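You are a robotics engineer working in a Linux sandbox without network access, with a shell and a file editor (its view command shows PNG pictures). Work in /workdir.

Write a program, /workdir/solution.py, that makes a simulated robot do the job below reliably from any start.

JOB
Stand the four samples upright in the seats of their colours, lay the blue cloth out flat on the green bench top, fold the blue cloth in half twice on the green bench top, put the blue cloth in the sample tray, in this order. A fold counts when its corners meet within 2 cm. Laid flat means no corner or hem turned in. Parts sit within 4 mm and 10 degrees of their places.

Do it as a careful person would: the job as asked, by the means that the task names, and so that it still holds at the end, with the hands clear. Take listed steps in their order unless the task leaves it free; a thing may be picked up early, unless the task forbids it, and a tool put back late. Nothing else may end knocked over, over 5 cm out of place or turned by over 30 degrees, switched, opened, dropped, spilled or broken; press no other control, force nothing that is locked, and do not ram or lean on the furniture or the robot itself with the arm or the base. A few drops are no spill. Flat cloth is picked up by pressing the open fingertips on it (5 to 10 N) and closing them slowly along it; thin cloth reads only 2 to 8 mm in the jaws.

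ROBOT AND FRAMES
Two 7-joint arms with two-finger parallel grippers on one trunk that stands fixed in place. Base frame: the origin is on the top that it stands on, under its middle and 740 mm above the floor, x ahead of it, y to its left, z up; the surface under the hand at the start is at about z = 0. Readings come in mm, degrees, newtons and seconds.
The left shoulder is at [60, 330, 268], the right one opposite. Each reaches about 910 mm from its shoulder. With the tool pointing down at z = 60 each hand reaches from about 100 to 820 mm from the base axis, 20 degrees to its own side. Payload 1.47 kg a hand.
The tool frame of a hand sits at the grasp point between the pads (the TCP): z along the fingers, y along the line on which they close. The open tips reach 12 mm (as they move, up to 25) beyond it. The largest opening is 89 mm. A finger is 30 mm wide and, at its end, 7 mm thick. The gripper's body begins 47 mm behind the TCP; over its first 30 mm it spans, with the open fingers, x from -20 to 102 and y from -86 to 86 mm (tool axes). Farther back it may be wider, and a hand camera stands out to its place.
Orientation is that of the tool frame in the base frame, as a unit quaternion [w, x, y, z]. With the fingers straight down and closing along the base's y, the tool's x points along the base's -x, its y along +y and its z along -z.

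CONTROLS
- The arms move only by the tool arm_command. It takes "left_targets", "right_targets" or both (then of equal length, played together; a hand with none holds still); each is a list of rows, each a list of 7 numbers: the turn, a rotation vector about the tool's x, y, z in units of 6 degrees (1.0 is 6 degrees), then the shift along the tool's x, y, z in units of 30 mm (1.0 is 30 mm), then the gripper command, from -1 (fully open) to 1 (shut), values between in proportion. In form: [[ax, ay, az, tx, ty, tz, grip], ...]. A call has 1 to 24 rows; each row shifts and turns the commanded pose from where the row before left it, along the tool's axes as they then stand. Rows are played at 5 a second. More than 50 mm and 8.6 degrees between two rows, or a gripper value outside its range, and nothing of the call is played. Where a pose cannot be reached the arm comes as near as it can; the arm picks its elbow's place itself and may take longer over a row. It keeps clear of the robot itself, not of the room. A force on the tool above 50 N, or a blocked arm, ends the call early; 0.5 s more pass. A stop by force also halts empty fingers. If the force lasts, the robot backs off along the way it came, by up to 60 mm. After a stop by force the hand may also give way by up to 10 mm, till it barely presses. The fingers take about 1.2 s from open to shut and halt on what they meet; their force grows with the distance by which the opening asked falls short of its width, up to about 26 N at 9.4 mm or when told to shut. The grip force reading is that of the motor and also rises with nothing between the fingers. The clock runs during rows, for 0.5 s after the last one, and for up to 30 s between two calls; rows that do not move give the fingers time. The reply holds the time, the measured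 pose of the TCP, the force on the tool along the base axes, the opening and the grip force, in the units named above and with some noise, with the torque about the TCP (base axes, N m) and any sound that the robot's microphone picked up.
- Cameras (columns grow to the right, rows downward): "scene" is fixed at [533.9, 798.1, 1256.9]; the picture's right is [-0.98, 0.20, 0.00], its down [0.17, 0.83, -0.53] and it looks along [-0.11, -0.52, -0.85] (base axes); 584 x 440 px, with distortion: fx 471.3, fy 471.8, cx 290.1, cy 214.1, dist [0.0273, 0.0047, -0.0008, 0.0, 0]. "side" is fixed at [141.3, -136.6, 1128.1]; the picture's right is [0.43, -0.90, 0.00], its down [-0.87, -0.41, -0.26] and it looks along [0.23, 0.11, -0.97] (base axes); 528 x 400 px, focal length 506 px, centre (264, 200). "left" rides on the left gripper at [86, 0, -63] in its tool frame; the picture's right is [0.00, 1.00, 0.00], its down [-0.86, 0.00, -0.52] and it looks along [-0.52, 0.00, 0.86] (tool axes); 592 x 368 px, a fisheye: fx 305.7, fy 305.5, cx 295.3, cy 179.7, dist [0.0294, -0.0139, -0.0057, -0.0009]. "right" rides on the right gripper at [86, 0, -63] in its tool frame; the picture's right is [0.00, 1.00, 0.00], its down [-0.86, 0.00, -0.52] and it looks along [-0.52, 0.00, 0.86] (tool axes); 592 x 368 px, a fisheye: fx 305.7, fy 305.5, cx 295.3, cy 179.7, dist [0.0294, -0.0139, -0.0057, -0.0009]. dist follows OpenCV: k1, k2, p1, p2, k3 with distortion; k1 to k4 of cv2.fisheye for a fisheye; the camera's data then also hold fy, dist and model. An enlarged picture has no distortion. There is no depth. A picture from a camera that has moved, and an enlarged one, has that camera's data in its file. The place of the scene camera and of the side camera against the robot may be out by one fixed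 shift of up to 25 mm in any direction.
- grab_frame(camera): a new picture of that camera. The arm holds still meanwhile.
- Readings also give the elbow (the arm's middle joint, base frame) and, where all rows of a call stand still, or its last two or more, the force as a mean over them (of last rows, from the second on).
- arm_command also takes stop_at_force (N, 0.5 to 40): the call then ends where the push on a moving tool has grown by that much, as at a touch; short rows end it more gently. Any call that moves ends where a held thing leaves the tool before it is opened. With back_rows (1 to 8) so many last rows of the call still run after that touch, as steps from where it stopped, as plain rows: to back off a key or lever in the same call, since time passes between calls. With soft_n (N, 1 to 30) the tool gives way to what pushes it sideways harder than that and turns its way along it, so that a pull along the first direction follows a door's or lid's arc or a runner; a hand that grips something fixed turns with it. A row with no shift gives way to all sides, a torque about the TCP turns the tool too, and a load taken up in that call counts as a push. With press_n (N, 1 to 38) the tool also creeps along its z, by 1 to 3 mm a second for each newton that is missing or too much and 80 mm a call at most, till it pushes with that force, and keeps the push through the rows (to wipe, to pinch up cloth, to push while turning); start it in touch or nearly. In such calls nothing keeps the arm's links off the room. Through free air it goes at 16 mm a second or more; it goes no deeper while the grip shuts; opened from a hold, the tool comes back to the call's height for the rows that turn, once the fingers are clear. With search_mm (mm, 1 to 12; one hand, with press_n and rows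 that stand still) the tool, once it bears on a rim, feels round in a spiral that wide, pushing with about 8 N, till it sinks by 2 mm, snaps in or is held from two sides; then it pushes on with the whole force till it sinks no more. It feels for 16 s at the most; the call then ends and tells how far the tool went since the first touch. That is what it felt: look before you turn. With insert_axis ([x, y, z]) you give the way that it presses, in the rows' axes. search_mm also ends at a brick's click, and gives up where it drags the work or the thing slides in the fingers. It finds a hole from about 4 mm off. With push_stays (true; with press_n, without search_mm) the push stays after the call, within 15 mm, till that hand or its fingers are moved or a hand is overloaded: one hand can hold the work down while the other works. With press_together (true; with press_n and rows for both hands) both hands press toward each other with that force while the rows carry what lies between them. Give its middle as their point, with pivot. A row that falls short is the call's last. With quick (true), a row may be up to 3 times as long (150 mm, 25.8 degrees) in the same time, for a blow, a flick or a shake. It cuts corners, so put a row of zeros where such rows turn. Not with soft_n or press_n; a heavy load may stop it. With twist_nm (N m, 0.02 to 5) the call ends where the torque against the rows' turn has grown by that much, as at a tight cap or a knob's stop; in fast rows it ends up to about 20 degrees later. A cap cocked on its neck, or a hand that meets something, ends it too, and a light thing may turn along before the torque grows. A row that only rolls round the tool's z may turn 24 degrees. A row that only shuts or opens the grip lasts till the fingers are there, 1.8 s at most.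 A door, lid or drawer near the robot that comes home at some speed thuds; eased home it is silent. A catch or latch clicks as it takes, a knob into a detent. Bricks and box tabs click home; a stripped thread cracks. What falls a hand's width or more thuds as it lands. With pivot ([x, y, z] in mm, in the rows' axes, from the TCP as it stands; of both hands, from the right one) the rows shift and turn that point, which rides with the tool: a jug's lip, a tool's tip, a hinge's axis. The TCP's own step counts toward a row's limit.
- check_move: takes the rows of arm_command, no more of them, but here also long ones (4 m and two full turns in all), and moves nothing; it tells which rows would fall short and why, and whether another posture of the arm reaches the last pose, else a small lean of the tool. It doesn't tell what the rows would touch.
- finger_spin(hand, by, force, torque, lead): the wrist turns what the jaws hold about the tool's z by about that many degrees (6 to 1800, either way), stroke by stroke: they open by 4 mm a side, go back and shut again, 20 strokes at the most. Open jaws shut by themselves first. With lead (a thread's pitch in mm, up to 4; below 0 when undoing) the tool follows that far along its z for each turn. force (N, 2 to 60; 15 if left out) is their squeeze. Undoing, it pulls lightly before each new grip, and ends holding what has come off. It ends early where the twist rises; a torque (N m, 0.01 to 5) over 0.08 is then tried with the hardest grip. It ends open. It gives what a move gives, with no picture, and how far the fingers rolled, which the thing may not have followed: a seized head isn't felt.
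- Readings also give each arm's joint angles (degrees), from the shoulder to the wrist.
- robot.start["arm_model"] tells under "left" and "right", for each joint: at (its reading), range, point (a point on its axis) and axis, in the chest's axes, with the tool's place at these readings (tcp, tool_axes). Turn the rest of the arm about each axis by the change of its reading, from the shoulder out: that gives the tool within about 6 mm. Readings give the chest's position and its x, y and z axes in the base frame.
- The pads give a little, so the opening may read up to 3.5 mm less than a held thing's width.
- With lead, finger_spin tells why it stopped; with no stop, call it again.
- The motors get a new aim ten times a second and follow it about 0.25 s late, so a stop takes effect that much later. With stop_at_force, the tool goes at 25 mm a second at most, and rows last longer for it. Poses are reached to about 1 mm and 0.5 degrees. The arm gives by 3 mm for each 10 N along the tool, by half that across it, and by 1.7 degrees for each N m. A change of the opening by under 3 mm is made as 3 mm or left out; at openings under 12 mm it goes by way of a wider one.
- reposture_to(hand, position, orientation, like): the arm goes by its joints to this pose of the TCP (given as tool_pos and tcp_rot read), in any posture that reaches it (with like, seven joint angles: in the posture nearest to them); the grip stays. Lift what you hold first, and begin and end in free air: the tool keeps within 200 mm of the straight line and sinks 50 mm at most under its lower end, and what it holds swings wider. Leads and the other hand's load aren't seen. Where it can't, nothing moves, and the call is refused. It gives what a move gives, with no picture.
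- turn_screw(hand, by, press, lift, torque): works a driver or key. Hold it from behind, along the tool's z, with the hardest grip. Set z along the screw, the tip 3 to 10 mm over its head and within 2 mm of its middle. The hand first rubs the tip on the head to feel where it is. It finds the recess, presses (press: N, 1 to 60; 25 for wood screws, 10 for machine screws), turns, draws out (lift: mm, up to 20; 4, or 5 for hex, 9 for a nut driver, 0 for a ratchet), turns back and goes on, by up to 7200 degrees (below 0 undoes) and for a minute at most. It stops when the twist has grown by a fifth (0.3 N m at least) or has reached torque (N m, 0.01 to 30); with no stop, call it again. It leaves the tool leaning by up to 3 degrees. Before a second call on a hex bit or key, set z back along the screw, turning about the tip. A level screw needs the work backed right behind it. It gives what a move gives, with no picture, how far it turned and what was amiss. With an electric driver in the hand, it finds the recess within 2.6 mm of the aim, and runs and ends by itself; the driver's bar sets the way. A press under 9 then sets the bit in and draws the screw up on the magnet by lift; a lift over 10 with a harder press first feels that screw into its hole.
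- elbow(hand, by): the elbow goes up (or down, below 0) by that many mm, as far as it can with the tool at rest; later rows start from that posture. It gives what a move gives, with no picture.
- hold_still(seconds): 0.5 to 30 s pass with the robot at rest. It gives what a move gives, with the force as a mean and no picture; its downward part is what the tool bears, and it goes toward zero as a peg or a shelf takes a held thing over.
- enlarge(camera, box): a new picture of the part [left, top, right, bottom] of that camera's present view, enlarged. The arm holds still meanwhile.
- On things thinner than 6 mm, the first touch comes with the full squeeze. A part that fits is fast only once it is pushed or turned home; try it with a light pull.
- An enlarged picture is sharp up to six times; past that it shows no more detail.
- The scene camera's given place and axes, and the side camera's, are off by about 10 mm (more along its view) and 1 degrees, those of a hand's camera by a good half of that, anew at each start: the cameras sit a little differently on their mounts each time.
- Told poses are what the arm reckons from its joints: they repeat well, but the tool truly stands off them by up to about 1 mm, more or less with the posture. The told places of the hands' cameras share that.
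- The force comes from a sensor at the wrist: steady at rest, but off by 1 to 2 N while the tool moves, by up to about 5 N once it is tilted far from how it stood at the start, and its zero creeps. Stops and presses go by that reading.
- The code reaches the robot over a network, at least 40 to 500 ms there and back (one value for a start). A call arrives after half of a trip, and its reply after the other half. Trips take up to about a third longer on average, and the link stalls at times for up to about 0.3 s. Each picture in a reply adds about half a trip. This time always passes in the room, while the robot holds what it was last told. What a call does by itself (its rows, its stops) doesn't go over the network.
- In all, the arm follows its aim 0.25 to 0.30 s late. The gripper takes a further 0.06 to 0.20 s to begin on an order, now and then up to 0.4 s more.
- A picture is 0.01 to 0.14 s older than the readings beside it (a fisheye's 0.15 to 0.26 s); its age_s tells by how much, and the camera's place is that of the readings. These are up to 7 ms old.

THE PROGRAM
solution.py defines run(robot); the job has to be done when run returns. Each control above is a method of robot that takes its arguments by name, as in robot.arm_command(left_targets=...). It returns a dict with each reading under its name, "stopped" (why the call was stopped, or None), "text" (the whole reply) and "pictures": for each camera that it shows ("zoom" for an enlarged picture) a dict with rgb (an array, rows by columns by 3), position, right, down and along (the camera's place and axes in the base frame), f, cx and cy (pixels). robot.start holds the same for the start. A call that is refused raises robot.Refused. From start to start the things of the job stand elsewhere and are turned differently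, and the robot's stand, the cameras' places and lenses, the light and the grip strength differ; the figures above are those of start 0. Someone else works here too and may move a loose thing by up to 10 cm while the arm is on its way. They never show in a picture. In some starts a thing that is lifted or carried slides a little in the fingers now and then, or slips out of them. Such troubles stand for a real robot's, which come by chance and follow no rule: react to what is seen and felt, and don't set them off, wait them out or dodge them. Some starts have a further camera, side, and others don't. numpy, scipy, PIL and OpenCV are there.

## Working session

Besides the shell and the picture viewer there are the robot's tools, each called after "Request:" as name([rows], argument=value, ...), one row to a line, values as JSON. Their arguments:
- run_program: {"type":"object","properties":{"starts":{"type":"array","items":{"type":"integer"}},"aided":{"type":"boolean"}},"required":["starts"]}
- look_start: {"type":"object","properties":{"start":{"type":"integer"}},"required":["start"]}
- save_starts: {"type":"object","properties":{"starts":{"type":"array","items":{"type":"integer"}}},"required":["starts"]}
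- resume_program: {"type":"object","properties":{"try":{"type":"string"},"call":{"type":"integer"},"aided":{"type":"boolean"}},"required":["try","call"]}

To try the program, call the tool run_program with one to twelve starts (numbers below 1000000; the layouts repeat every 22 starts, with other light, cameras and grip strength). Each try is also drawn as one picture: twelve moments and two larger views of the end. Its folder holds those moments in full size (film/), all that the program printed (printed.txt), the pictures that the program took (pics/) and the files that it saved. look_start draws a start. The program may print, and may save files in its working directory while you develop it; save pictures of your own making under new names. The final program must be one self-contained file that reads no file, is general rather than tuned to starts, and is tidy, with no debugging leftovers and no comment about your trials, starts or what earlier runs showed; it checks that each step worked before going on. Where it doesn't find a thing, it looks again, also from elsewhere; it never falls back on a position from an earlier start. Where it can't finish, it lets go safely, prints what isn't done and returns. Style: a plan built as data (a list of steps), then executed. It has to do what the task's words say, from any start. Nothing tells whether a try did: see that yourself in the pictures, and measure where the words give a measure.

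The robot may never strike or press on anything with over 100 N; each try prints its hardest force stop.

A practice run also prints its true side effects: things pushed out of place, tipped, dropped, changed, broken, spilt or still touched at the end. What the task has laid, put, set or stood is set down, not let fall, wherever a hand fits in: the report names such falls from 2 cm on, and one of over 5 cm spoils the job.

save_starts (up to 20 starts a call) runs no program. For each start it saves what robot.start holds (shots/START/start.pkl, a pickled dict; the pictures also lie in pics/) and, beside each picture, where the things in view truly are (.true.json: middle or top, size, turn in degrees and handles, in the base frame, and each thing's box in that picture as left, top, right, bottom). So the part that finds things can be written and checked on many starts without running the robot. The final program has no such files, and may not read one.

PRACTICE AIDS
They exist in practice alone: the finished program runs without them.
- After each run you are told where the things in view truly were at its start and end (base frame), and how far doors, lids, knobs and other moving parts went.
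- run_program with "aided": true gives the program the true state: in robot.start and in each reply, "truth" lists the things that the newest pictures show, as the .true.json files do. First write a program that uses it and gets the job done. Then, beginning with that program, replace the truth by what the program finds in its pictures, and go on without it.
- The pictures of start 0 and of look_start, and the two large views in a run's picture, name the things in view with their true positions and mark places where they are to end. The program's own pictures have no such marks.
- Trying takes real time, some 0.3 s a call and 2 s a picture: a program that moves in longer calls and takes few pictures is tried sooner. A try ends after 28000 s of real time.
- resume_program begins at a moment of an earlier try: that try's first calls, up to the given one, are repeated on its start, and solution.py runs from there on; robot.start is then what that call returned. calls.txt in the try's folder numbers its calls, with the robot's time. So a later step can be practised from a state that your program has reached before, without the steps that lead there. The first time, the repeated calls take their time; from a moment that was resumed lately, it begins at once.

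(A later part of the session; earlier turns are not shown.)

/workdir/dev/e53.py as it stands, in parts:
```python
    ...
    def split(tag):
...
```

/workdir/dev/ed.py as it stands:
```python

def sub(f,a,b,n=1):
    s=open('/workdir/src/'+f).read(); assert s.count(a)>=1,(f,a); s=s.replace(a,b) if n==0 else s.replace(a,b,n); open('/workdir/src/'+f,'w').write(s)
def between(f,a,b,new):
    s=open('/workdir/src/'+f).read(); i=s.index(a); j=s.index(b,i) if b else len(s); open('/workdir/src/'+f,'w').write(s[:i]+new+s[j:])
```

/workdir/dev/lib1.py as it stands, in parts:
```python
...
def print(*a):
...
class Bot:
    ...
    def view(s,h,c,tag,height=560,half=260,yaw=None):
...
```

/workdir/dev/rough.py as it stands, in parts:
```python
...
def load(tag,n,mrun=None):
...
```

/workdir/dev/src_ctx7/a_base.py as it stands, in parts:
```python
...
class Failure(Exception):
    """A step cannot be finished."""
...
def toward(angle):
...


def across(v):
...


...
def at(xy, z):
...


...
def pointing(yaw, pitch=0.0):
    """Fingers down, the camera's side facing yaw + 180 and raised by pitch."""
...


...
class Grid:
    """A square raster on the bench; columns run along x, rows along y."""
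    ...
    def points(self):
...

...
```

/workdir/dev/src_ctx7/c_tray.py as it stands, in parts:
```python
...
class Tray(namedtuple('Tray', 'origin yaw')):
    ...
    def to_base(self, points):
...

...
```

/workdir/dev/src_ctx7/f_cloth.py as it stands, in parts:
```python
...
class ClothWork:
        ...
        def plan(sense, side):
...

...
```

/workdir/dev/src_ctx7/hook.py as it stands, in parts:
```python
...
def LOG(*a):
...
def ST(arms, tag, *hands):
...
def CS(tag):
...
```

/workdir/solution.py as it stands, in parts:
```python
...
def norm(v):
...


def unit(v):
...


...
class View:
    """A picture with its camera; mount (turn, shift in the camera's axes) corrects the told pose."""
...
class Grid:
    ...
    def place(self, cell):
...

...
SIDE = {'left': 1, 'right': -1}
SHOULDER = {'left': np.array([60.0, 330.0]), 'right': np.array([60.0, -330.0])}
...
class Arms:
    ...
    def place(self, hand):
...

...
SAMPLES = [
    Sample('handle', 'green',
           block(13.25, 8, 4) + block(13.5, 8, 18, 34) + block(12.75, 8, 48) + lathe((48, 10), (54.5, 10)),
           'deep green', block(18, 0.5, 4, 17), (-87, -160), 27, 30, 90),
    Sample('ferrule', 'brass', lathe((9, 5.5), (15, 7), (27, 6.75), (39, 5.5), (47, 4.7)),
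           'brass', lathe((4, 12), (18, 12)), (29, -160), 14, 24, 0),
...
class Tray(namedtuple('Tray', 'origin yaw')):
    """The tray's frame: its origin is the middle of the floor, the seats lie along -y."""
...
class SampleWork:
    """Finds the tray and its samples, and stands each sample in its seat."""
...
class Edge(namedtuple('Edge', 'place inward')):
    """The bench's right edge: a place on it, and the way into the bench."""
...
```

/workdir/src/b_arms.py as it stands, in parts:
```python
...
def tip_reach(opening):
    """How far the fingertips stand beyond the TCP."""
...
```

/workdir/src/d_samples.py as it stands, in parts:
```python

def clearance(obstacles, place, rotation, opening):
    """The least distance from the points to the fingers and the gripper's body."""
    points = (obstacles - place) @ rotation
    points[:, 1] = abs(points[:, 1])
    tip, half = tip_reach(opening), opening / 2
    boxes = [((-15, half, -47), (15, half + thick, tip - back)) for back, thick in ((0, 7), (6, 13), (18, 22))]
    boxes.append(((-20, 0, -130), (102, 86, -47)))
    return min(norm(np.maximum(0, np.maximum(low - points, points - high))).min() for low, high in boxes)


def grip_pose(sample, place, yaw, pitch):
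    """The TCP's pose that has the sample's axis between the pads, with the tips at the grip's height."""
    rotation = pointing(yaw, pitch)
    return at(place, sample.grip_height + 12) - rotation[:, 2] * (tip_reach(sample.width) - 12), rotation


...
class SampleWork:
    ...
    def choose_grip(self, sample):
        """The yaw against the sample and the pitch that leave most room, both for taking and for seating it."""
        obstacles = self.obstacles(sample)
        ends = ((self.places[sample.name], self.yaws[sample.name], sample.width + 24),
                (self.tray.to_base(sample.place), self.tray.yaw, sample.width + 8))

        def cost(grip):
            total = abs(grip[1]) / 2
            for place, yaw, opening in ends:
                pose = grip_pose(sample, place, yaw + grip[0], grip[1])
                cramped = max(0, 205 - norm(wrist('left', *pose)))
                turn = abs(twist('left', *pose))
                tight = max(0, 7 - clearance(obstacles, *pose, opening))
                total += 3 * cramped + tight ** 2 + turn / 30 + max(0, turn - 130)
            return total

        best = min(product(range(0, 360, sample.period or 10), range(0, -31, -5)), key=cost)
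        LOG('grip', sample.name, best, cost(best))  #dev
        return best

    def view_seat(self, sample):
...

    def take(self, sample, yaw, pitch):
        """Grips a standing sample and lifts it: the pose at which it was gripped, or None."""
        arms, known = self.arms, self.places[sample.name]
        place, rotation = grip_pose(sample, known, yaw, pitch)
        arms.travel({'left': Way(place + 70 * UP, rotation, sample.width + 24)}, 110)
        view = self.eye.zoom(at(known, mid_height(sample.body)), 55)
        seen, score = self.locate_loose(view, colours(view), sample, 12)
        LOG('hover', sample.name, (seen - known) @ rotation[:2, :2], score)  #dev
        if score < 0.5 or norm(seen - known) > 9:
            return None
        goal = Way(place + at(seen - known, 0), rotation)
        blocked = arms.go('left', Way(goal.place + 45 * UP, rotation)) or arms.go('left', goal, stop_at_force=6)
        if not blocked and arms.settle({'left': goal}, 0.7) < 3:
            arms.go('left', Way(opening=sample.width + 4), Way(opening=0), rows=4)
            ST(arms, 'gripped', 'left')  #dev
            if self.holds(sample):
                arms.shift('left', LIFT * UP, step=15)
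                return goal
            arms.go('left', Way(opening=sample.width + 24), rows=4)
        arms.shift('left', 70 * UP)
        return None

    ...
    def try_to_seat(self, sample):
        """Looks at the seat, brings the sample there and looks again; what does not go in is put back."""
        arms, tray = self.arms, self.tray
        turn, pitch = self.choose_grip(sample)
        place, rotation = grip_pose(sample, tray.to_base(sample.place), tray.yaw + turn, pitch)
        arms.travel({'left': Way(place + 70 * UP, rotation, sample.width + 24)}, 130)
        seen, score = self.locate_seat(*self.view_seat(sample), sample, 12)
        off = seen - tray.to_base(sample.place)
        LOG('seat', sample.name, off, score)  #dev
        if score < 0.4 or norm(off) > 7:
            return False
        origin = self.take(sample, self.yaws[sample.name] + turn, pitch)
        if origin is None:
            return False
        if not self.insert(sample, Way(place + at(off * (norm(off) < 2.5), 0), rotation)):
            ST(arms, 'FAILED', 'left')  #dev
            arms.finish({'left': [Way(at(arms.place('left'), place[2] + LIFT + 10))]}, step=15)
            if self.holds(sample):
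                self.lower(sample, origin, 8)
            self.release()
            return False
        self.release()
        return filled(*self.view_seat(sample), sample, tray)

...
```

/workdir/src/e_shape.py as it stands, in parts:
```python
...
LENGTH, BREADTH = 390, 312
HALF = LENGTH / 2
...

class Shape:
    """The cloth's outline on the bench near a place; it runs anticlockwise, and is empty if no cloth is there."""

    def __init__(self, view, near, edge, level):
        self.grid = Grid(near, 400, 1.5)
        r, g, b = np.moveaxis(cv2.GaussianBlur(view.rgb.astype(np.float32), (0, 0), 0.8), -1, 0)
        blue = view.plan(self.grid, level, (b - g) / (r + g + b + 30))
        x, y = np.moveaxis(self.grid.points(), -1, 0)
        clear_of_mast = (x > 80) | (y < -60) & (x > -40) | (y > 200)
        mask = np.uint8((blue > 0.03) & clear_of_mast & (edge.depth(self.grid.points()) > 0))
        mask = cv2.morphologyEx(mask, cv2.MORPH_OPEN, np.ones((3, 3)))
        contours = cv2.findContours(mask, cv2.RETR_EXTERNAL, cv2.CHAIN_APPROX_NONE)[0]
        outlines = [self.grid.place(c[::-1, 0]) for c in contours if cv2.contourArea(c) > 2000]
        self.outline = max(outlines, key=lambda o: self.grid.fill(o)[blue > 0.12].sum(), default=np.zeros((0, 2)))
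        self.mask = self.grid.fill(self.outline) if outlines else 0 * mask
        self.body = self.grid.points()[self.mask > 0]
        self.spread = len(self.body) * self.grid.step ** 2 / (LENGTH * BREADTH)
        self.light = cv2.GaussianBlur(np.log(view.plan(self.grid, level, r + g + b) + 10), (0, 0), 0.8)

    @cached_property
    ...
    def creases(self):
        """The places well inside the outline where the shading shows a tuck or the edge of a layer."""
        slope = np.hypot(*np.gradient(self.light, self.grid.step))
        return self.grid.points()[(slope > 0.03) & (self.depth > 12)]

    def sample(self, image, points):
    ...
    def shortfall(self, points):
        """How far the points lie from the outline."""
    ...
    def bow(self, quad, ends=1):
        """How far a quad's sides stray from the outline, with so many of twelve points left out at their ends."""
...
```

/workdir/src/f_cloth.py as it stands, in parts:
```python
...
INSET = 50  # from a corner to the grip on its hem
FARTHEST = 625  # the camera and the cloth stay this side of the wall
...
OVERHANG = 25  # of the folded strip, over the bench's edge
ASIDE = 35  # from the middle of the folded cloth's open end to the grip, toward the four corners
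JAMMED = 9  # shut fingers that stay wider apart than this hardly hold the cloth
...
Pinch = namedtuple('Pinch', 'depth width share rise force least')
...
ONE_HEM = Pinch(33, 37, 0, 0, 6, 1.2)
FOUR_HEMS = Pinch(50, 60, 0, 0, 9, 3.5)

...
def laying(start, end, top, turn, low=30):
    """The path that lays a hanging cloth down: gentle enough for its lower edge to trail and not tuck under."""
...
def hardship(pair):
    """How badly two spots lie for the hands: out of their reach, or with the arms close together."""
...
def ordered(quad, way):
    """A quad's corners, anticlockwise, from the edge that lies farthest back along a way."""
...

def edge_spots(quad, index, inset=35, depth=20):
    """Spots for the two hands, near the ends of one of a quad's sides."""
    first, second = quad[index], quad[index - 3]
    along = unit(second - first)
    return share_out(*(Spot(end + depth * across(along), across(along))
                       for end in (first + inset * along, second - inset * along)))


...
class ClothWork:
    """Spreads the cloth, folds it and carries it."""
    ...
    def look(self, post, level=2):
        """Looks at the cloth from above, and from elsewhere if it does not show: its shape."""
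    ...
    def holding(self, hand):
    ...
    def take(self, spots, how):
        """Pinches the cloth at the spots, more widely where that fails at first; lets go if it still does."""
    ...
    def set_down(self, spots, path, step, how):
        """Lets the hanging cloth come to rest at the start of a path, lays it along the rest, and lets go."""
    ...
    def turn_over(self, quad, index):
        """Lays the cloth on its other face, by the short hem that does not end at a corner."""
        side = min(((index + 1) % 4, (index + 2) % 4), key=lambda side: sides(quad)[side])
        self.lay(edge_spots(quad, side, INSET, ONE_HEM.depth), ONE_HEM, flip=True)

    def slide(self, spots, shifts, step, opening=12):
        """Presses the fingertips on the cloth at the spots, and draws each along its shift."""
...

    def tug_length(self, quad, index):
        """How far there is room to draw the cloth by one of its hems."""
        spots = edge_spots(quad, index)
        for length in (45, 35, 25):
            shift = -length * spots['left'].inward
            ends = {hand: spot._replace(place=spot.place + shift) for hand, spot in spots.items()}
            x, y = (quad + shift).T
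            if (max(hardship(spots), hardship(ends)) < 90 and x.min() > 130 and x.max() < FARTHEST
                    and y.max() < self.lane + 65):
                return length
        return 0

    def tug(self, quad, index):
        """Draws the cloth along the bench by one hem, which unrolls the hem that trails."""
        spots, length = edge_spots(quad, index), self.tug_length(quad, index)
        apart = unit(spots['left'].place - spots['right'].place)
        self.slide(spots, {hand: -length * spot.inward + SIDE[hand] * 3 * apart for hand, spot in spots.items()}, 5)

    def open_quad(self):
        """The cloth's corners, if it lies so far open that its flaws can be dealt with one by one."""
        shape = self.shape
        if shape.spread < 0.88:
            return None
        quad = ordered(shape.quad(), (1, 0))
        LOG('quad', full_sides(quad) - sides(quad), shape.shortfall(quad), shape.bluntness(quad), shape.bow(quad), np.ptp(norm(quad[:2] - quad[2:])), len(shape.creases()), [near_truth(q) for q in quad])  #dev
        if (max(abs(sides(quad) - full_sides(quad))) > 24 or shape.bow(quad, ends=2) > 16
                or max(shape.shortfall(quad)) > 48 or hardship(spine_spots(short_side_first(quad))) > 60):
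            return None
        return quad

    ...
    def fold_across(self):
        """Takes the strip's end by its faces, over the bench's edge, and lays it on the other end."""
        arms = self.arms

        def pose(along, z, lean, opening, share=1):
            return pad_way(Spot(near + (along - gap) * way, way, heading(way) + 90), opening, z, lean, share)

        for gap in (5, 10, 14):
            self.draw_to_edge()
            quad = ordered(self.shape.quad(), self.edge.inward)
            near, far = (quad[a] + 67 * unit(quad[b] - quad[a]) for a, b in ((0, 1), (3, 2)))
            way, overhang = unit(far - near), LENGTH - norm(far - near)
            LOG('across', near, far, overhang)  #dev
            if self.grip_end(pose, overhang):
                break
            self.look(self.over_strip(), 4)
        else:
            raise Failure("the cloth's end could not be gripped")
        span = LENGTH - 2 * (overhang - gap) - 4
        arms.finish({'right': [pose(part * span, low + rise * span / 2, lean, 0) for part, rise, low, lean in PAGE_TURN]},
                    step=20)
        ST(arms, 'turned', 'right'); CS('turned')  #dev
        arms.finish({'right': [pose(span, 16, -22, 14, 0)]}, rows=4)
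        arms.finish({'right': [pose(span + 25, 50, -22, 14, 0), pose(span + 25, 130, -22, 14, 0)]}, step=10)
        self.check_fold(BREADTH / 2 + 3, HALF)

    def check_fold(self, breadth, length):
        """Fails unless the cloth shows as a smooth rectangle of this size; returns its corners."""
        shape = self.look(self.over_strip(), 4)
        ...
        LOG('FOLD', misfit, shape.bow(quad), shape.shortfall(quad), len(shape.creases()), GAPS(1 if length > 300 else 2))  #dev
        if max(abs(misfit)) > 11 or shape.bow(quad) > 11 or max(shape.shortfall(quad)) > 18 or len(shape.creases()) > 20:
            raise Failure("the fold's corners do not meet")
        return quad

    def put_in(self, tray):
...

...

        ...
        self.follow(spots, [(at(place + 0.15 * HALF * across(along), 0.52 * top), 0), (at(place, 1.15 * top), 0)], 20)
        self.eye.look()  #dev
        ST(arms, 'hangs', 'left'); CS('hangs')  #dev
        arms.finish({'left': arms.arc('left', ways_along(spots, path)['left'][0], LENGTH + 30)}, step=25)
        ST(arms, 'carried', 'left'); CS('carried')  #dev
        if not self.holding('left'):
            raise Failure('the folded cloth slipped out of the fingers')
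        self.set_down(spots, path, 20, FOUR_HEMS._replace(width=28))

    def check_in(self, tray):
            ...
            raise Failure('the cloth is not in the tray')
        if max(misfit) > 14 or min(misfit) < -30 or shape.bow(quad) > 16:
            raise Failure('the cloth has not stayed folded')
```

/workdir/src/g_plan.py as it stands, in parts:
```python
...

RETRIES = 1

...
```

```bash
cd /workdir; cat > /tmp/e.py <<'E'
exec(open('dev/ed.py').read())
# off-centre grip for samples near the rim
sub('d_samples.py','''def grip_pose(sample, place, yaw, pitch):
    """The TCP's pose that has the sample's axis between the pads, with the tips at the grip's height."""
    rotation = pointing(yaw, pitch)
    return at(place, sample.grip_height + 12) - rotation[:, 2] * (tip_reach(sample.width) - 12), rotation
''','''def grip_pose(sample, place, yaw, grip):
    """The TCP's pose that has the sample's axis between the pads, with the tips at the grip's height."""
    rotation = pointing(yaw + grip.turn, grip.pitch)
    middle = at(place + grip.aside * toward(yaw + grip.turn), sample.grip_height + 12)
    return middle - rotation[:, 2] * (tip_reach(sample.width) - 12), rotation
''')
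sub('d_samples.py','''def clearance(obstacles''','''# the hand's turn against the sample, its pitch, and how far the sample is off the middle of the pads
Grip = namedtuple('Grip', 'turn pitch aside')


def clearance(obstacles''')
sub('d_samples.py','''"""The yaw against the sample and the pitch that leave most room, both for taking and for seating it."""''','''"""The grip that leaves most room, both for taking the sample and for seating it."""''')
sub('d_samples.py','total = abs(grip[1]) / 2','total = abs(grip.pitch) / 2 + 2 * abs(grip.aside)')
sub('d_samples.py','grip_pose(sample, place, yaw + grip[0], grip[1])','grip_pose(sample, place, yaw, grip)')
sub('d_samples.py','''        best = min(product(range(0, 360, sample.period or 10), range(0, -31, -5)), key=cost)
        LOG('grip', sample.name, best, cost(best))  #dev
        return best
''','''        grips = product(range(0, 360, sample.period or 10), range(0, -31, -5), range(-8, 9, 4))
        best = min((Grip(*grip) for grip in grips), key=cost)
        LOG('grip', sample.name, best, cost(best))  #dev
        return best
''')
sub('d_samples.py','def take(self, sample, yaw, pitch):','def take(self, sample, grip):')
sub('d_samples.py','grip_pose(sample, known, yaw, pitch)','grip_pose(sample, known, self.yaws[sample.name], grip)')
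sub('d_samples.py','turn, pitch = self.choose_grip(sample)','grip = self.choose_grip(sample)')
sub('d_samples.py','grip_pose(sample, tray.to_base(sample.place), tray.yaw + turn, pitch)','grip_pose(sample, tray.to_base(sample.place), tray.yaw, grip)')
sub('d_samples.py','self.take(sample, self.yaws[sample.name] + turn, pitch)','self.take(sample, grip)')
# scoop, checks
sub('f_cloth.py','FOUR_HEMS = Pinch(50, 60, 0, 0, 9, 3.5)','FOUR_HEMS = Pinch(50, 60, 0, -0.7, 12, 3.2)')
sub('f_cloth.py','ASIDE = 35 ','ASIDE = 52 ')
sub('f_cloth.py','span = LENGTH - 2 * (overhang - gap) - 4','span = LENGTH - 2 * (overhang - gap) - 9')
sub('f_cloth.py','''        self.eye.look()  #dev
        ST(arms, 'hangs', 'left'); CS('hangs')  #dev
''','''        ST(arms, 'hangs', 'left'); CS('hangs')  #dev
        if not self.holding('left') or hanging_width(self.eye.look(), place, along) > 90:
            self.set_down(spots, laying(place, place - 0.6 * HALF * across(along), top, 0), 20, FOUR_HEMS)
            raise Failure('not all layers of the cloth came up')
''')
sub('e_shape.py','''class Shape:''','''def blueness(view):
    r, g, b = np.moveaxis(cv2.GaussianBlur(view.rgb.astype(np.float32), (0, 0), 0.8), -1, 0)
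    return (b - g) / (r + g + b + 30)


def hanging_width(view, place, along):
    """How wide the cloth that hangs from the camera's hand shows against the bench below a place, seen edge-on."""
    grid = Grid(place, 120, 2)
    near = abs((grid.points() - place) @ along) < 50
    LOG('width', np.sum(near & (view.plan(grid, 0, blueness(view)) > 0.03)) * grid.step ** 2 / 100)  #dev
    return np.sum(near & (view.plan(grid, 0, blueness(view)) > 0.03)) * grid.step ** 2 / 100


class Shape:''')
sub('e_shape.py','''        r, g, b = np.moveaxis(cv2.GaussianBlur(view.rgb.astype(np.float32), (0, 0), 0.8), -1, 0)
        blue = view.plan(self.grid, level, (b - g) / (r + g + b + 30))
''','''        blue = view.plan(self.grid, level, blueness(view))
''')
sub('e_shape.py','''        self.light = cv2.GaussianBlur(np.log(view.plan(self.grid, level, r + g + b) + 10), (0, 0), 0.8)
''','''        light = cv2.GaussianBlur(view.rgb.sum(-1, dtype=np.float32), (0, 0), 0.8)
        self.light = cv2.GaussianBlur(np.log(view.plan(self.grid, level, light) + 10), (0, 0), 0.8)
''')
sub('e_shape.py','(slope > 0.03) & (self.depth > 12)','(slope > 0.03) & (self.depth > 16)')
sub('f_cloth.py',"if max(abs(misfit)) > 11 or shape.bow(quad) > 11 or max(shape.shortfall(quad)) > 18 or len(shape.creases()) > 20:","if max(abs(misfit)) > 11 or shape.bow(quad) > 12 or max(shape.shortfall(quad)) > 18 or len(shape.creases()) > 25:")
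sub('f_cloth.py',"if max(misfit) > 14 or min(misfit) < -30 or shape.bow(quad) > 16:","if max(misfit) > 20 or min(misfit) < -55 or len(shape.creases()) > 450:")
E
python /tmp/e.py; grep -n "creases" src/*.py | grep -v '#dev'; for s in 81 84 85; do grep -B4 -A3 "arm was blocked" runs/122_start$s/log.txt | cut -c1-170; echo; done; python dev/sp.py 122_start80 97 510 | cut -c1-150 | head -70
```

```text
src/e_shape.py:76:    def creases(self):
src/f_cloth.py:569:        if max(abs(misfit)) > 11 or shape.bow(quad) > 12 or max(shape.shortfall(quad)) > 18 or len(shape.creases()) > 25:
src/f_cloth.py:610:        if max(misfit) > 20 or min(misfit) < -55 or len(shape.creases()) > 450:
#187   lay True 197 385
#199 look 0.97 (((212,-140,19),(209,164,1),(596,161,1),(598,-133,4)),0.95,19.0)
#199 quad [2.1,-1.07,8.6,13.3] [4.4,2.8,8.2,2.9] [0,0,0,0] 6.5 12.1 0 (1@3,0@3,3@4,2@14)
#199 TOUCH tug 0
#204   STOPPED stopped in row 10 (left hand): the arm was blocked; the commanded pose is now the measured one
#212 look 0.98 (((168,-147,12),(179,154,1),(571,150,1),(556,-152,4)),0.96,13.0)
#212 quad [5.4,2.7,8.6,1.14] [6.1,0.51,4.5,1.48] [0,0,0,0] 3.3 12.2 0 (1@5,0@1,3@1,2@2)
#212 TOUCH tug 1

#185 TOUCH tug 0
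#195 look 0.98 (((493,156,1),(185,171,1),(177,-216,1),(485,-224,4)),0.96,11.0)
#195 quad [2.6,5.1,10.6,4.5] [5.0,1.97,4.4,0.72] [0,0,0,0] 3.6 22.0 0 (1@4,2@4,3@3,0@4)
#195 TOUCH tug 1
#199   STOPPED stopped in row 6 (right hand): the arm was blocked; the commanded pose is now the measured one
#200   short 30 right [258,-182,100,168] [12,-46,28,178,37,46,18]
#205 look 0.98 (((497,141,1),(193,154,1),(179,-229,1),(489,-248,6)),0.95,7.0)
#205 quad [5.5,2.4,1.96,9.8] [5.0,2.1,3.0,0.30] [0,0,0,0] 3.0 24.8 0 (1@6,2@5,3@2,0@2)

#175 TOUCH tug 1
#187 look 0.98 (((218,132,1),(204,-161,4),(598,-195,1),(599,114,1)),0.97,11.0)
#187 quad [2.0,-2.4,3.4,12.6] [7.7,7.0,3.4,1.79] [0,0,0,0] 1.93 20.6 0 (0@9,1@9,2@1,3@0)
#187 TOUCH tug 0
#192   STOPPED stopped in row 10 (left hand): the arm was blocked; the commanded pose is now the measured one
#200 look 0.99 (((199,142,1),(161,-161,1),(553,-217,1),(579,87,1)),0.97,10.0)
#200 quad [-0.53,-5.0,8.5,8.5] [5.2,4.3,2.6,2.6] [0,0,0,0] 2.5 18.2 0 (0@4,1@3,2@2,3@1)
#200 TOUCH square_up 0


#102 0.23 z6,18,87,1/87 p8.5
#118 0.30 z4,1,1,2/43 ENDS 296 3@2 1@113
#125 0.30 z4,1,1,2/43 p3.6
#141 0.29 z2,27,1,18/51 DRAG 0@3 p2.3
#157 0.49 z20,3,1,1/28 ENDS 449 2@2 0@39 p2.0/3.2 T
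#176 0.54 z15,2,8,1/31 HEM 296 (F,T) 2@9 3@4 p2.0/2.0 F
#193 0.93 z17,1,4,1/18 [4,10,7,-1] [8,3,8,15] [0,0,0,8] 15 24 114 (2@5,3@4,0@13,1@23) T2
#204 0.97 z16,1,5,1/16 [3,-1,5,0] [1,1,6,13] [0,0,0,6] 6 21 0 (2@2,3@0,0@12,1@18) SM 3
#218 0.96 z17,1,5,1/17 [0,-2,5,5] [0,1,6,9] [0,0,0,3] 2 26 0 (2@2,3@0,0@12,1@16) SQ 0
#231 0.99 z17,1,6,1/17 [-4,-3,0,-3] [1,3,6,12] [0,0,0,6] 2 1 0 (2@2,3@1,0@12,1@19) [-4,-3,0,-3] [1,3,6,12] [0,0,0,6] 2 1 0 (2@2,3@1,0@12,1@19) HEM 311
#238 0.99 z17,1,6,1/17 [-4,-2,0,-3] [1,3,6,12] [0,0,0,5] 2 0 0 (2@2,3@0,0@12,1@19) SM 3
#244 0.99 z17,1,6,1/17 [-4,-3,0,-3] [0,4,6,12] [0,0,0,5] 2 1 0 (2@2,3@1,0@12,1@19) [-4,-3,0,-3] [0,4,6,12] [0,0,0,5] 2 1 0 (2@2,3@1,0@12,1@19) p2.0
#260 0.46 z11,11,20,1/39 ENDS 428 2@0 0@5
#267 0.46 z11,11,20,1/39 p2.0
#283 0.37 z12,11,30,3/37 DRAG 2@3 p2.3
#299 0.37 z1,1,13,14/30 ENDS 425 0@4 2@59 p2.0/3.6 T
#316 0.33 z1,1,15,14/32 ENDS 278 1@17 2@51 p3.2/3.6 T
#335 0.49 z1,1,27,1/30 HEM 267 (F,T) 2@63 1@28
#342 0.49 z1,1,27,1/30 p2.3
#358 0.43 z1,3,1,14/50 HEM 255 (T,T) 1@33 0@3 p2.0/1.60 F
#376 0.69 z1,5,10,1/25 HEM 339 (T,T) 0@3 3@49 p2.0/2.0 T
#394 0.83 z6,15,1,1/28 HEM 303 (T,T) 1@17 0@10 p2.0/2.0 T
#412 0.95 z1,21,1,13/21 [17,12,1,-8] [4,0,12,4] - 5 6 11 (3@3,2@5,1@32,0@5) T0
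#423 0.96 z1,20,1,10/20 [15,2,-1,-7] [1,2,12,2] [0,0,7,0] 5 5 4 (3@1,2@5,1@27,0@5) SM 2
#436 0.97 z1,13,1,10/16 [12,6,-3,-6] [2,2,4,3] - 7 4 8 (3@2,2@5,1@9,0@3) T1
#446 0.95 z1,10,1,10/15 [24,7,-3,-4] [2,0,1,2] - 9 10 0 (3@3,2@18,1@4,0@2) [24,7,-3,-4] [2,0,1,2] - 9 10 0 (3@3,2@18,1@4,0@2) HEM 316 (T,T) 1@4 0@4 p1
#463 0.94 z1,9,1,14/17 [19,16,0,-9] [5,0,2,4] - 4 5 7 (3@5,2@11,1@20,0@7) T0
#474 0.97 z1,12,1,12/16 [18,-1,-3,-6] [3,1,4,2] - 4 12 0 (3@2,2@11,1@8,0@4) T1
#484 0.97 z1,9,8,11/16 [21,-3,-3,-3] [2,2,3,1] - 8 12 0 (3@2,2@23,1@7,0@4) T3
#495 1.00 z1,10,4,13/13 [1,-1,-4,-6] [2,7,1,1] [0,5,0,0] 1 1 0 (3@2,2@7,1@4,0@3) SM 1
#509 0.99 z1,9,1,12/12 [3,2,-2,-4] [2,2,0,2] - 2 6 0 (3@1,2@4,1@4,0@3)
```

```bash
cd /workdir; sed -n '203,207p' runs/122_start81/calls.txt | cut -c1-400; sed -n '191,195p' runs/122_start85/calls.txt | cut -c1-400; grep -h -c "arm was blocked" runs/1[02]2_start*/log.txt; grep -B2 -A2 "arm was blocked" runs/122_start78/log.txt runs/102_start*/log.txt | grep -E "blocked|short|TOUCH" | cut -c1-170 | head -30; grep -h "grip " runs/122_start*/log.txt | grep -v face | awk '{print $NF}' | sort -n | tr '\n' ' '
```

```text
203 464.1 s arm_command
204 467.6 s arm_command
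205 469.7 s arm_command
206 471.9 s arm_command
207 478.5 s arm_command
191 366.1 s arm_command
192 369.2 s arm_command
193 371.0 s arm_command
194 372.8 s arm_command
195 379.1 s arm_command
0
2
18
4
9
1
0
1
0
0
1
0
0
1
1
1
runs/122_start78/log.txt-#368 TOUCH tug 0
runs/122_start78/log.txt:#373   STOPPED stopped in row 10 (left hand): the arm was blocked; the commanded pose is now the measured one
runs/102_start67/log.txt-#437 TOUCH tug 1
runs/102_start67/log.txt:#441   STOPPED stopped in row 10 (right hand): the arm was blocked; the commanded pose is now the measured one
runs/102_start67/log.txt:#1071   STOPPED stopped in row 2 (left hand): the arm was blocked (upper arm on the robot's body); the commanded pose is now the measured one
runs/102_start70/log.txt-#409   TEXT right hand out of reach, approached as far as the arm can: row 1 (row 1: joint 4 at its end (1 is at the shoulder); short by 6.0 mm a
runs/102_start70/log.txt-#410   TEXT right hand out of reach, approached as far as the arm can: row 1 (row 1: joint 4 at its end (1 is at the shoulder); short by 6.0 mm a
runs/102_start70/log.txt:#411   STOPPED stopped in row 3 (right hand): the arm was blocked (hand on something outside); the commanded pose is now the measured one
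runs/102_start70/log.txt:#412   STOPPED stopped in row 1 (right hand): the arm was blocked (hand on something outside); the commanded pose is now the measured one
runs/102_start70/log.txt-#413   TEXT right hand out of reach, approached as far as the arm can: row 2 (row 2: joint 4 at its end (1 is at the shoulder); short by 38.0 mm 
runs/102_start70/log.txt-#414   TEXT right hand out of reach, approached as far as the arm can: row 2 (row 2: joint 4 at its end (1 is at the shoulder); short by 34.0 mm 
runs/102_start70/log.txt-#424   TEXT right hand out of reach, approached as far as the arm can: row 1 (row 1: joint 4 at its end (1 is at the shoulder); short by 11.0 mm 
runs/102_start70/log.txt-#425   TEXT right hand out of reach, approached as far as the arm can: row 1 (row 1: joint 4 at its end (1 is at the shoulder); short by 11.0 mm 
runs/102_start70/log.txt:#426   STOPPED stopped in row 2 (right hand): the arm was blocked (hand on something outside); the commanded pose is now the measured one
runs/102_start70/log.txt:#427   STOPPED stopped in row 1 (right hand): the arm was blocked (hand on something outside); the commanded pose is now the measured one
runs/102_start70/log.txt-#428   TEXT right hand out of reach, approached as far as the arm can: row 2 (row 2: joint 4 at its end (1 is at the shoulder); short by 38.0 mm 
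runs/102_start70/log.txt-#429   TEXT right hand out of reach, approached as far as the arm can: row 2 (row 2: joint 4 at its end (1 is at the shoulder); short by 34.0 mm 
runs/102_start70/log.txt-#439   TEXT right hand out of reach, approached as far as the arm can: row 1 (row 1: joint 4 at its end (1 is at the shoulder); short by 12.0 mm 
runs/102_start70/log.txt-#440   TEXT right hand out of reach, approached as far as the arm can: row 1 (row 1: joint 4 at its end (1 is at the shoulder); short by 13.0 mm 
runs/102_start70/log.txt:#441   STOPPED stopped in row 2 (right hand): the arm was blocked (hand on something outside); the commanded pose is now the measured one
runs/102_start70/log.txt:#442   STOPPED stopped in row 1 (right hand): the arm was blocked (hand on something outside); the commanded pose is now the measured one
runs/102_start70/log.txt-#443   TEXT right hand out of reach, approached as far as the arm can: row 2 (row 2: joint 4 at its end (1 is at the shoulder); short by 38.0 mm 
runs/102_start70/log.txt-#444   TEXT right hand out of reach, approached as far as the arm can: row 2 (row 2: joint 4 at its end (1 is at the shoulder); short by 34.0 mm 
runs/102_start70/log.txt:#445   STOPPED stopped in row 2 (right hand): the arm was blocked (hand on something outside); the commanded pose is now the measured one
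runs/102_start70/log.txt-#446   TEXT right hand out of reach, approached as far as the arm can: row 1 (row 1: joint 4 at its end (1 is at the shoulder); short by 24.0 mm 
runs/102_start70/log.txt-#447   TEXT right hand out of reach, approached as far as the arm can: row 1 (row 1: joint 4 at its end (1 is at the shoulder); short by 24.0 mm 
runs/102_start70/log.txt:#452   STOPPED stopped in row 3 (right hand): the arm was blocked (hand on something outside); the commanded pose is now the measured one
runs/102_start70/log.txt:#453   STOPPED stopped in row 2 (right hand): the arm was blocked (hand on something outside); the commanded pose is now the measured one
runs/102_start70/log.txt:#454   STOPPED stopped in row 2 (right hand): the arm was blocked (hand on something outside); the commanded pose is now the measured one
runs/102_start70/log.txt:#455   STOPPED stopped in row 3 (right hand): the arm was blocked; the commanded pose is now the measured one
0.32 0.37 0.38 0.54 0.54 0.62 0.73 0.84 2.2 2.5 2.6 2.8 3.1 3.1 3.4 3.7 3.8 3.9 4.1 4.6 4.7 4.8 5.2 5.2 5.3 5.6 6.0 6.8 6.9 8.6 9.0 12.9 57.9 58.0 58.0 58.0 58.0 58.0 58.0 58.0 58.0 
```

```bash
cd /workdir; cat > /tmp/e.py <<'E'
exec(open('dev/ed.py').read())
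between('f_cloth.py','    def tug_length(self, quad, index):','    def open_quad(self):','''    def room_to_tug(self, quad, index):
        """Spots on a hem and a shift for them that keep the arms and the cloth in their bounds, or None."""
        for length, inset in product((45, 35, 25), (35, 70)):
            spots = edge_spots(quad, index, inset)
            shift = -length * spots['left'].inward
            ends = {hand: spot._replace(place=spot.place + shift) for hand, spot in spots.items()}
            x, y = (quad + shift).T
            if (max(hardship(spots), hardship(ends)) < 90 and x.min() > 130 and x.max() < FARTHEST and y.max() < self.lane + 65
                    and all(norm(end.place - SHOULDER[hand]) > 248 for hand, end in ends.items())):
                return spots, shift
        return None

    def tug(self, quad, index):
        """Draws the cloth along the bench by one hem, which unrolls the hem that trails."""
        spots, shift = self.room_to_tug(quad, index)
        apart = unit(spots['left'].place - spots['right'].place)
        self.slide(spots, {hand: shift + SIDE[hand] * 3 * apart for hand in spots}, 5)

''')
sub('f_cloth.py','self.tug_length(quad, index)','self.room_to_tug(quad, index)')
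sub('f_cloth.py','def edge_spots(quad, index, inset=35, depth=20):','def edge_spots(quad, index, inset, depth=20):')
sub('g_plan.py','RETRIES = 1','RETRIES = 3')
E
python /tmp/e.py; sh build.sh; cat > dev/t60.py <<'E'
import pickle,numpy as np,time
exec(open('/workdir/solution.py').read().split('import pickle, time')[0]); LOG=print
class A: pass
cw=ClothWork(None,None); cw.lane=120
for q in ([[212,-140],[598,-133],[596,161],[209,164]],[[177,-216],[485,-224],[493,156],[185,171]],[[204,-161],[598,-195],[599,114],[218,132]]):
    q=ordered(np.array(q,float),(1,0))
    for i in range(4):
        r=cw.room_to_tug(q,i); print(i, r and ({h:s.place.round() for h,s in r[0].items()},r[1].round()))
sw=SampleWork(None,None); sw.tray=Tray(np.array([340.,505]),274); sw.places={'end cap':np.array([225.,443])}; sw.yaws={'end cap':274}
t=time.time(); sw.choose_grip(SAMPLES[3]); print(time.time()-t)
sw.places={'end cap':np.array([219.,442])}; sw.tray=Tray(np.array([336.,506]),273); sw.choose_grip(SAMPLES[3])
sw.places={'end cap':np.array([363.,547])}; sw.choose_grip(SAMPLES[3])
for r,n,c in (('122_start80',761,(302,571)),('122_start84',286,(215,615)),('122_start77',275,(266,434)),('120_start73',27,(188,602))):
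    d=pickle.load(open(f'runs/{r}/p{n:03d}.pkl','rb')); sh=Shape(View(d['pic']),np.array(c,float),Edge(np.array([0,-900.]),np.array([0,1.])),8); print(r,len(sh.creases()),sh.spread)
d=pickle.load(open('runs/122_start84/p273.pkl','rb')); print(hanging_width(View(d['pic']),np.array([432,-96.]),np.array([-1.,0])))
E
python dev/t60.py
```

```text
0 ({'left': array([230.,  94.]), 'right': array([231., -70.])}, array([-45.,  -0.]))
1 ({'left': array([ 563., -114.]), 'right': array([ 247., -119.])}, array([  1., -45.]))
2 ({'left': array([576., 126.]), 'right': array([578., -98.])}, array([25.,  0.]))
3 None
0 None
1 None
2 ({'left': array([472., 121.]), 'right': array([ 466., -189.])}, array([45., -1.]))
3 None
0 ({'left': array([235.,  61.]), 'right': array([227., -92.])}, array([-45.,   2.]))
1 ({'left': array([ 241., -144.]), 'right': array([ 565., -172.])}, array([ -2., -25.]))
2 ({'left': array([579.,  79.]), 'right': array([ 578., -160.])}, array([25., -0.]))
3 ({'left': array([252., 110.]), 'right': array([563.,  96.])}, array([ 2., 45.]))
grip end cap Grip(turn=270, pitch=-15, aside=-4) 27.237411387640684
1.2258052825927734
grip end cap Grip(turn=270, pitch=-15, aside=-4) 39.008229343706404
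grip end cap Grip(turn=270, pitch=-15, aside=0) 9.102549015682987
122_start80 1418 0.24236316568047336
122_start84 756 0.24850221893491126
122_start77 131 0.234948224852071
120_start73 34 0.25351331360946744
width 116.96
116.96
```

```bash
cd /workdir; cat > /tmp/e.py <<'E'
exec(open('dev/ed.py').read())
sub('f_cloth.py','def edge_spots(quad, index, inset, depth=20):','def edge_spots(quad, index, insets, depth=20):')
sub('f_cloth.py','(first + inset * along, second - inset * along)','(first + insets[0] * along, second - insets[1] * along)')
sub('f_cloth.py','edge_spots(quad, side, INSET, ONE_HEM.depth)','edge_spots(quad, side, (INSET, INSET), ONE_HEM.depth)')
sub('f_cloth.py','''        for length, inset in product((45, 35, 25), (35, 70)):
            spots = edge_spots(quad, index, inset)
''','''        for insets, length in product(((35, 35), (70, 35), (35, 70), (70, 70), (110, 35), (35, 110)), (45, 35, 25)):
            spots = edge_spots(quad, index, insets)
''')
sub('d_samples.py','2 * abs(grip.aside)','1.5 * abs(grip.aside)')
E
python /tmp/e.py; sh build.sh; python dev/t60.py | head -15; cp -r src dev/src_ctx8
```

```text
0 ({'left': array([230.,  94.]), 'right': array([ 232., -105.])}, array([-45.,  -0.]))
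1 ({'left': array([ 563., -114.]), 'right': array([ 247., -119.])}, array([  1., -45.]))
2 ({'left': array([576., 126.]), 'right': array([578., -98.])}, array([25.,  0.]))
3 None
0 None
1 ({'left': array([ 451., -203.]), 'right': array([ 287., -199.])}, array([ -1., -25.]))
2 ({'left': array([472., 121.]), 'right': array([ 466., -189.])}, array([45., -1.]))
3 None
0 ({'left': array([236.,  96.]), 'right': array([227., -92.])}, array([-45.,   2.]))
1 ({'left': array([ 241., -144.]), 'right': array([ 565., -172.])}, array([ -2., -25.]))
2 ({'left': array([579.,  79.]), 'right': array([ 578., -160.])}, array([25., -0.]))
3 ({'left': array([252., 110.]), 'right': array([563.,  96.])}, array([ 2., 45.]))
grip end cap Grip(turn=270, pitch=-15, aside=-4) 25.237411387640684
1.431053876876831
grip end cap Grip(turn=270, pitch=-15, aside=-4) 37.008229343706404
```

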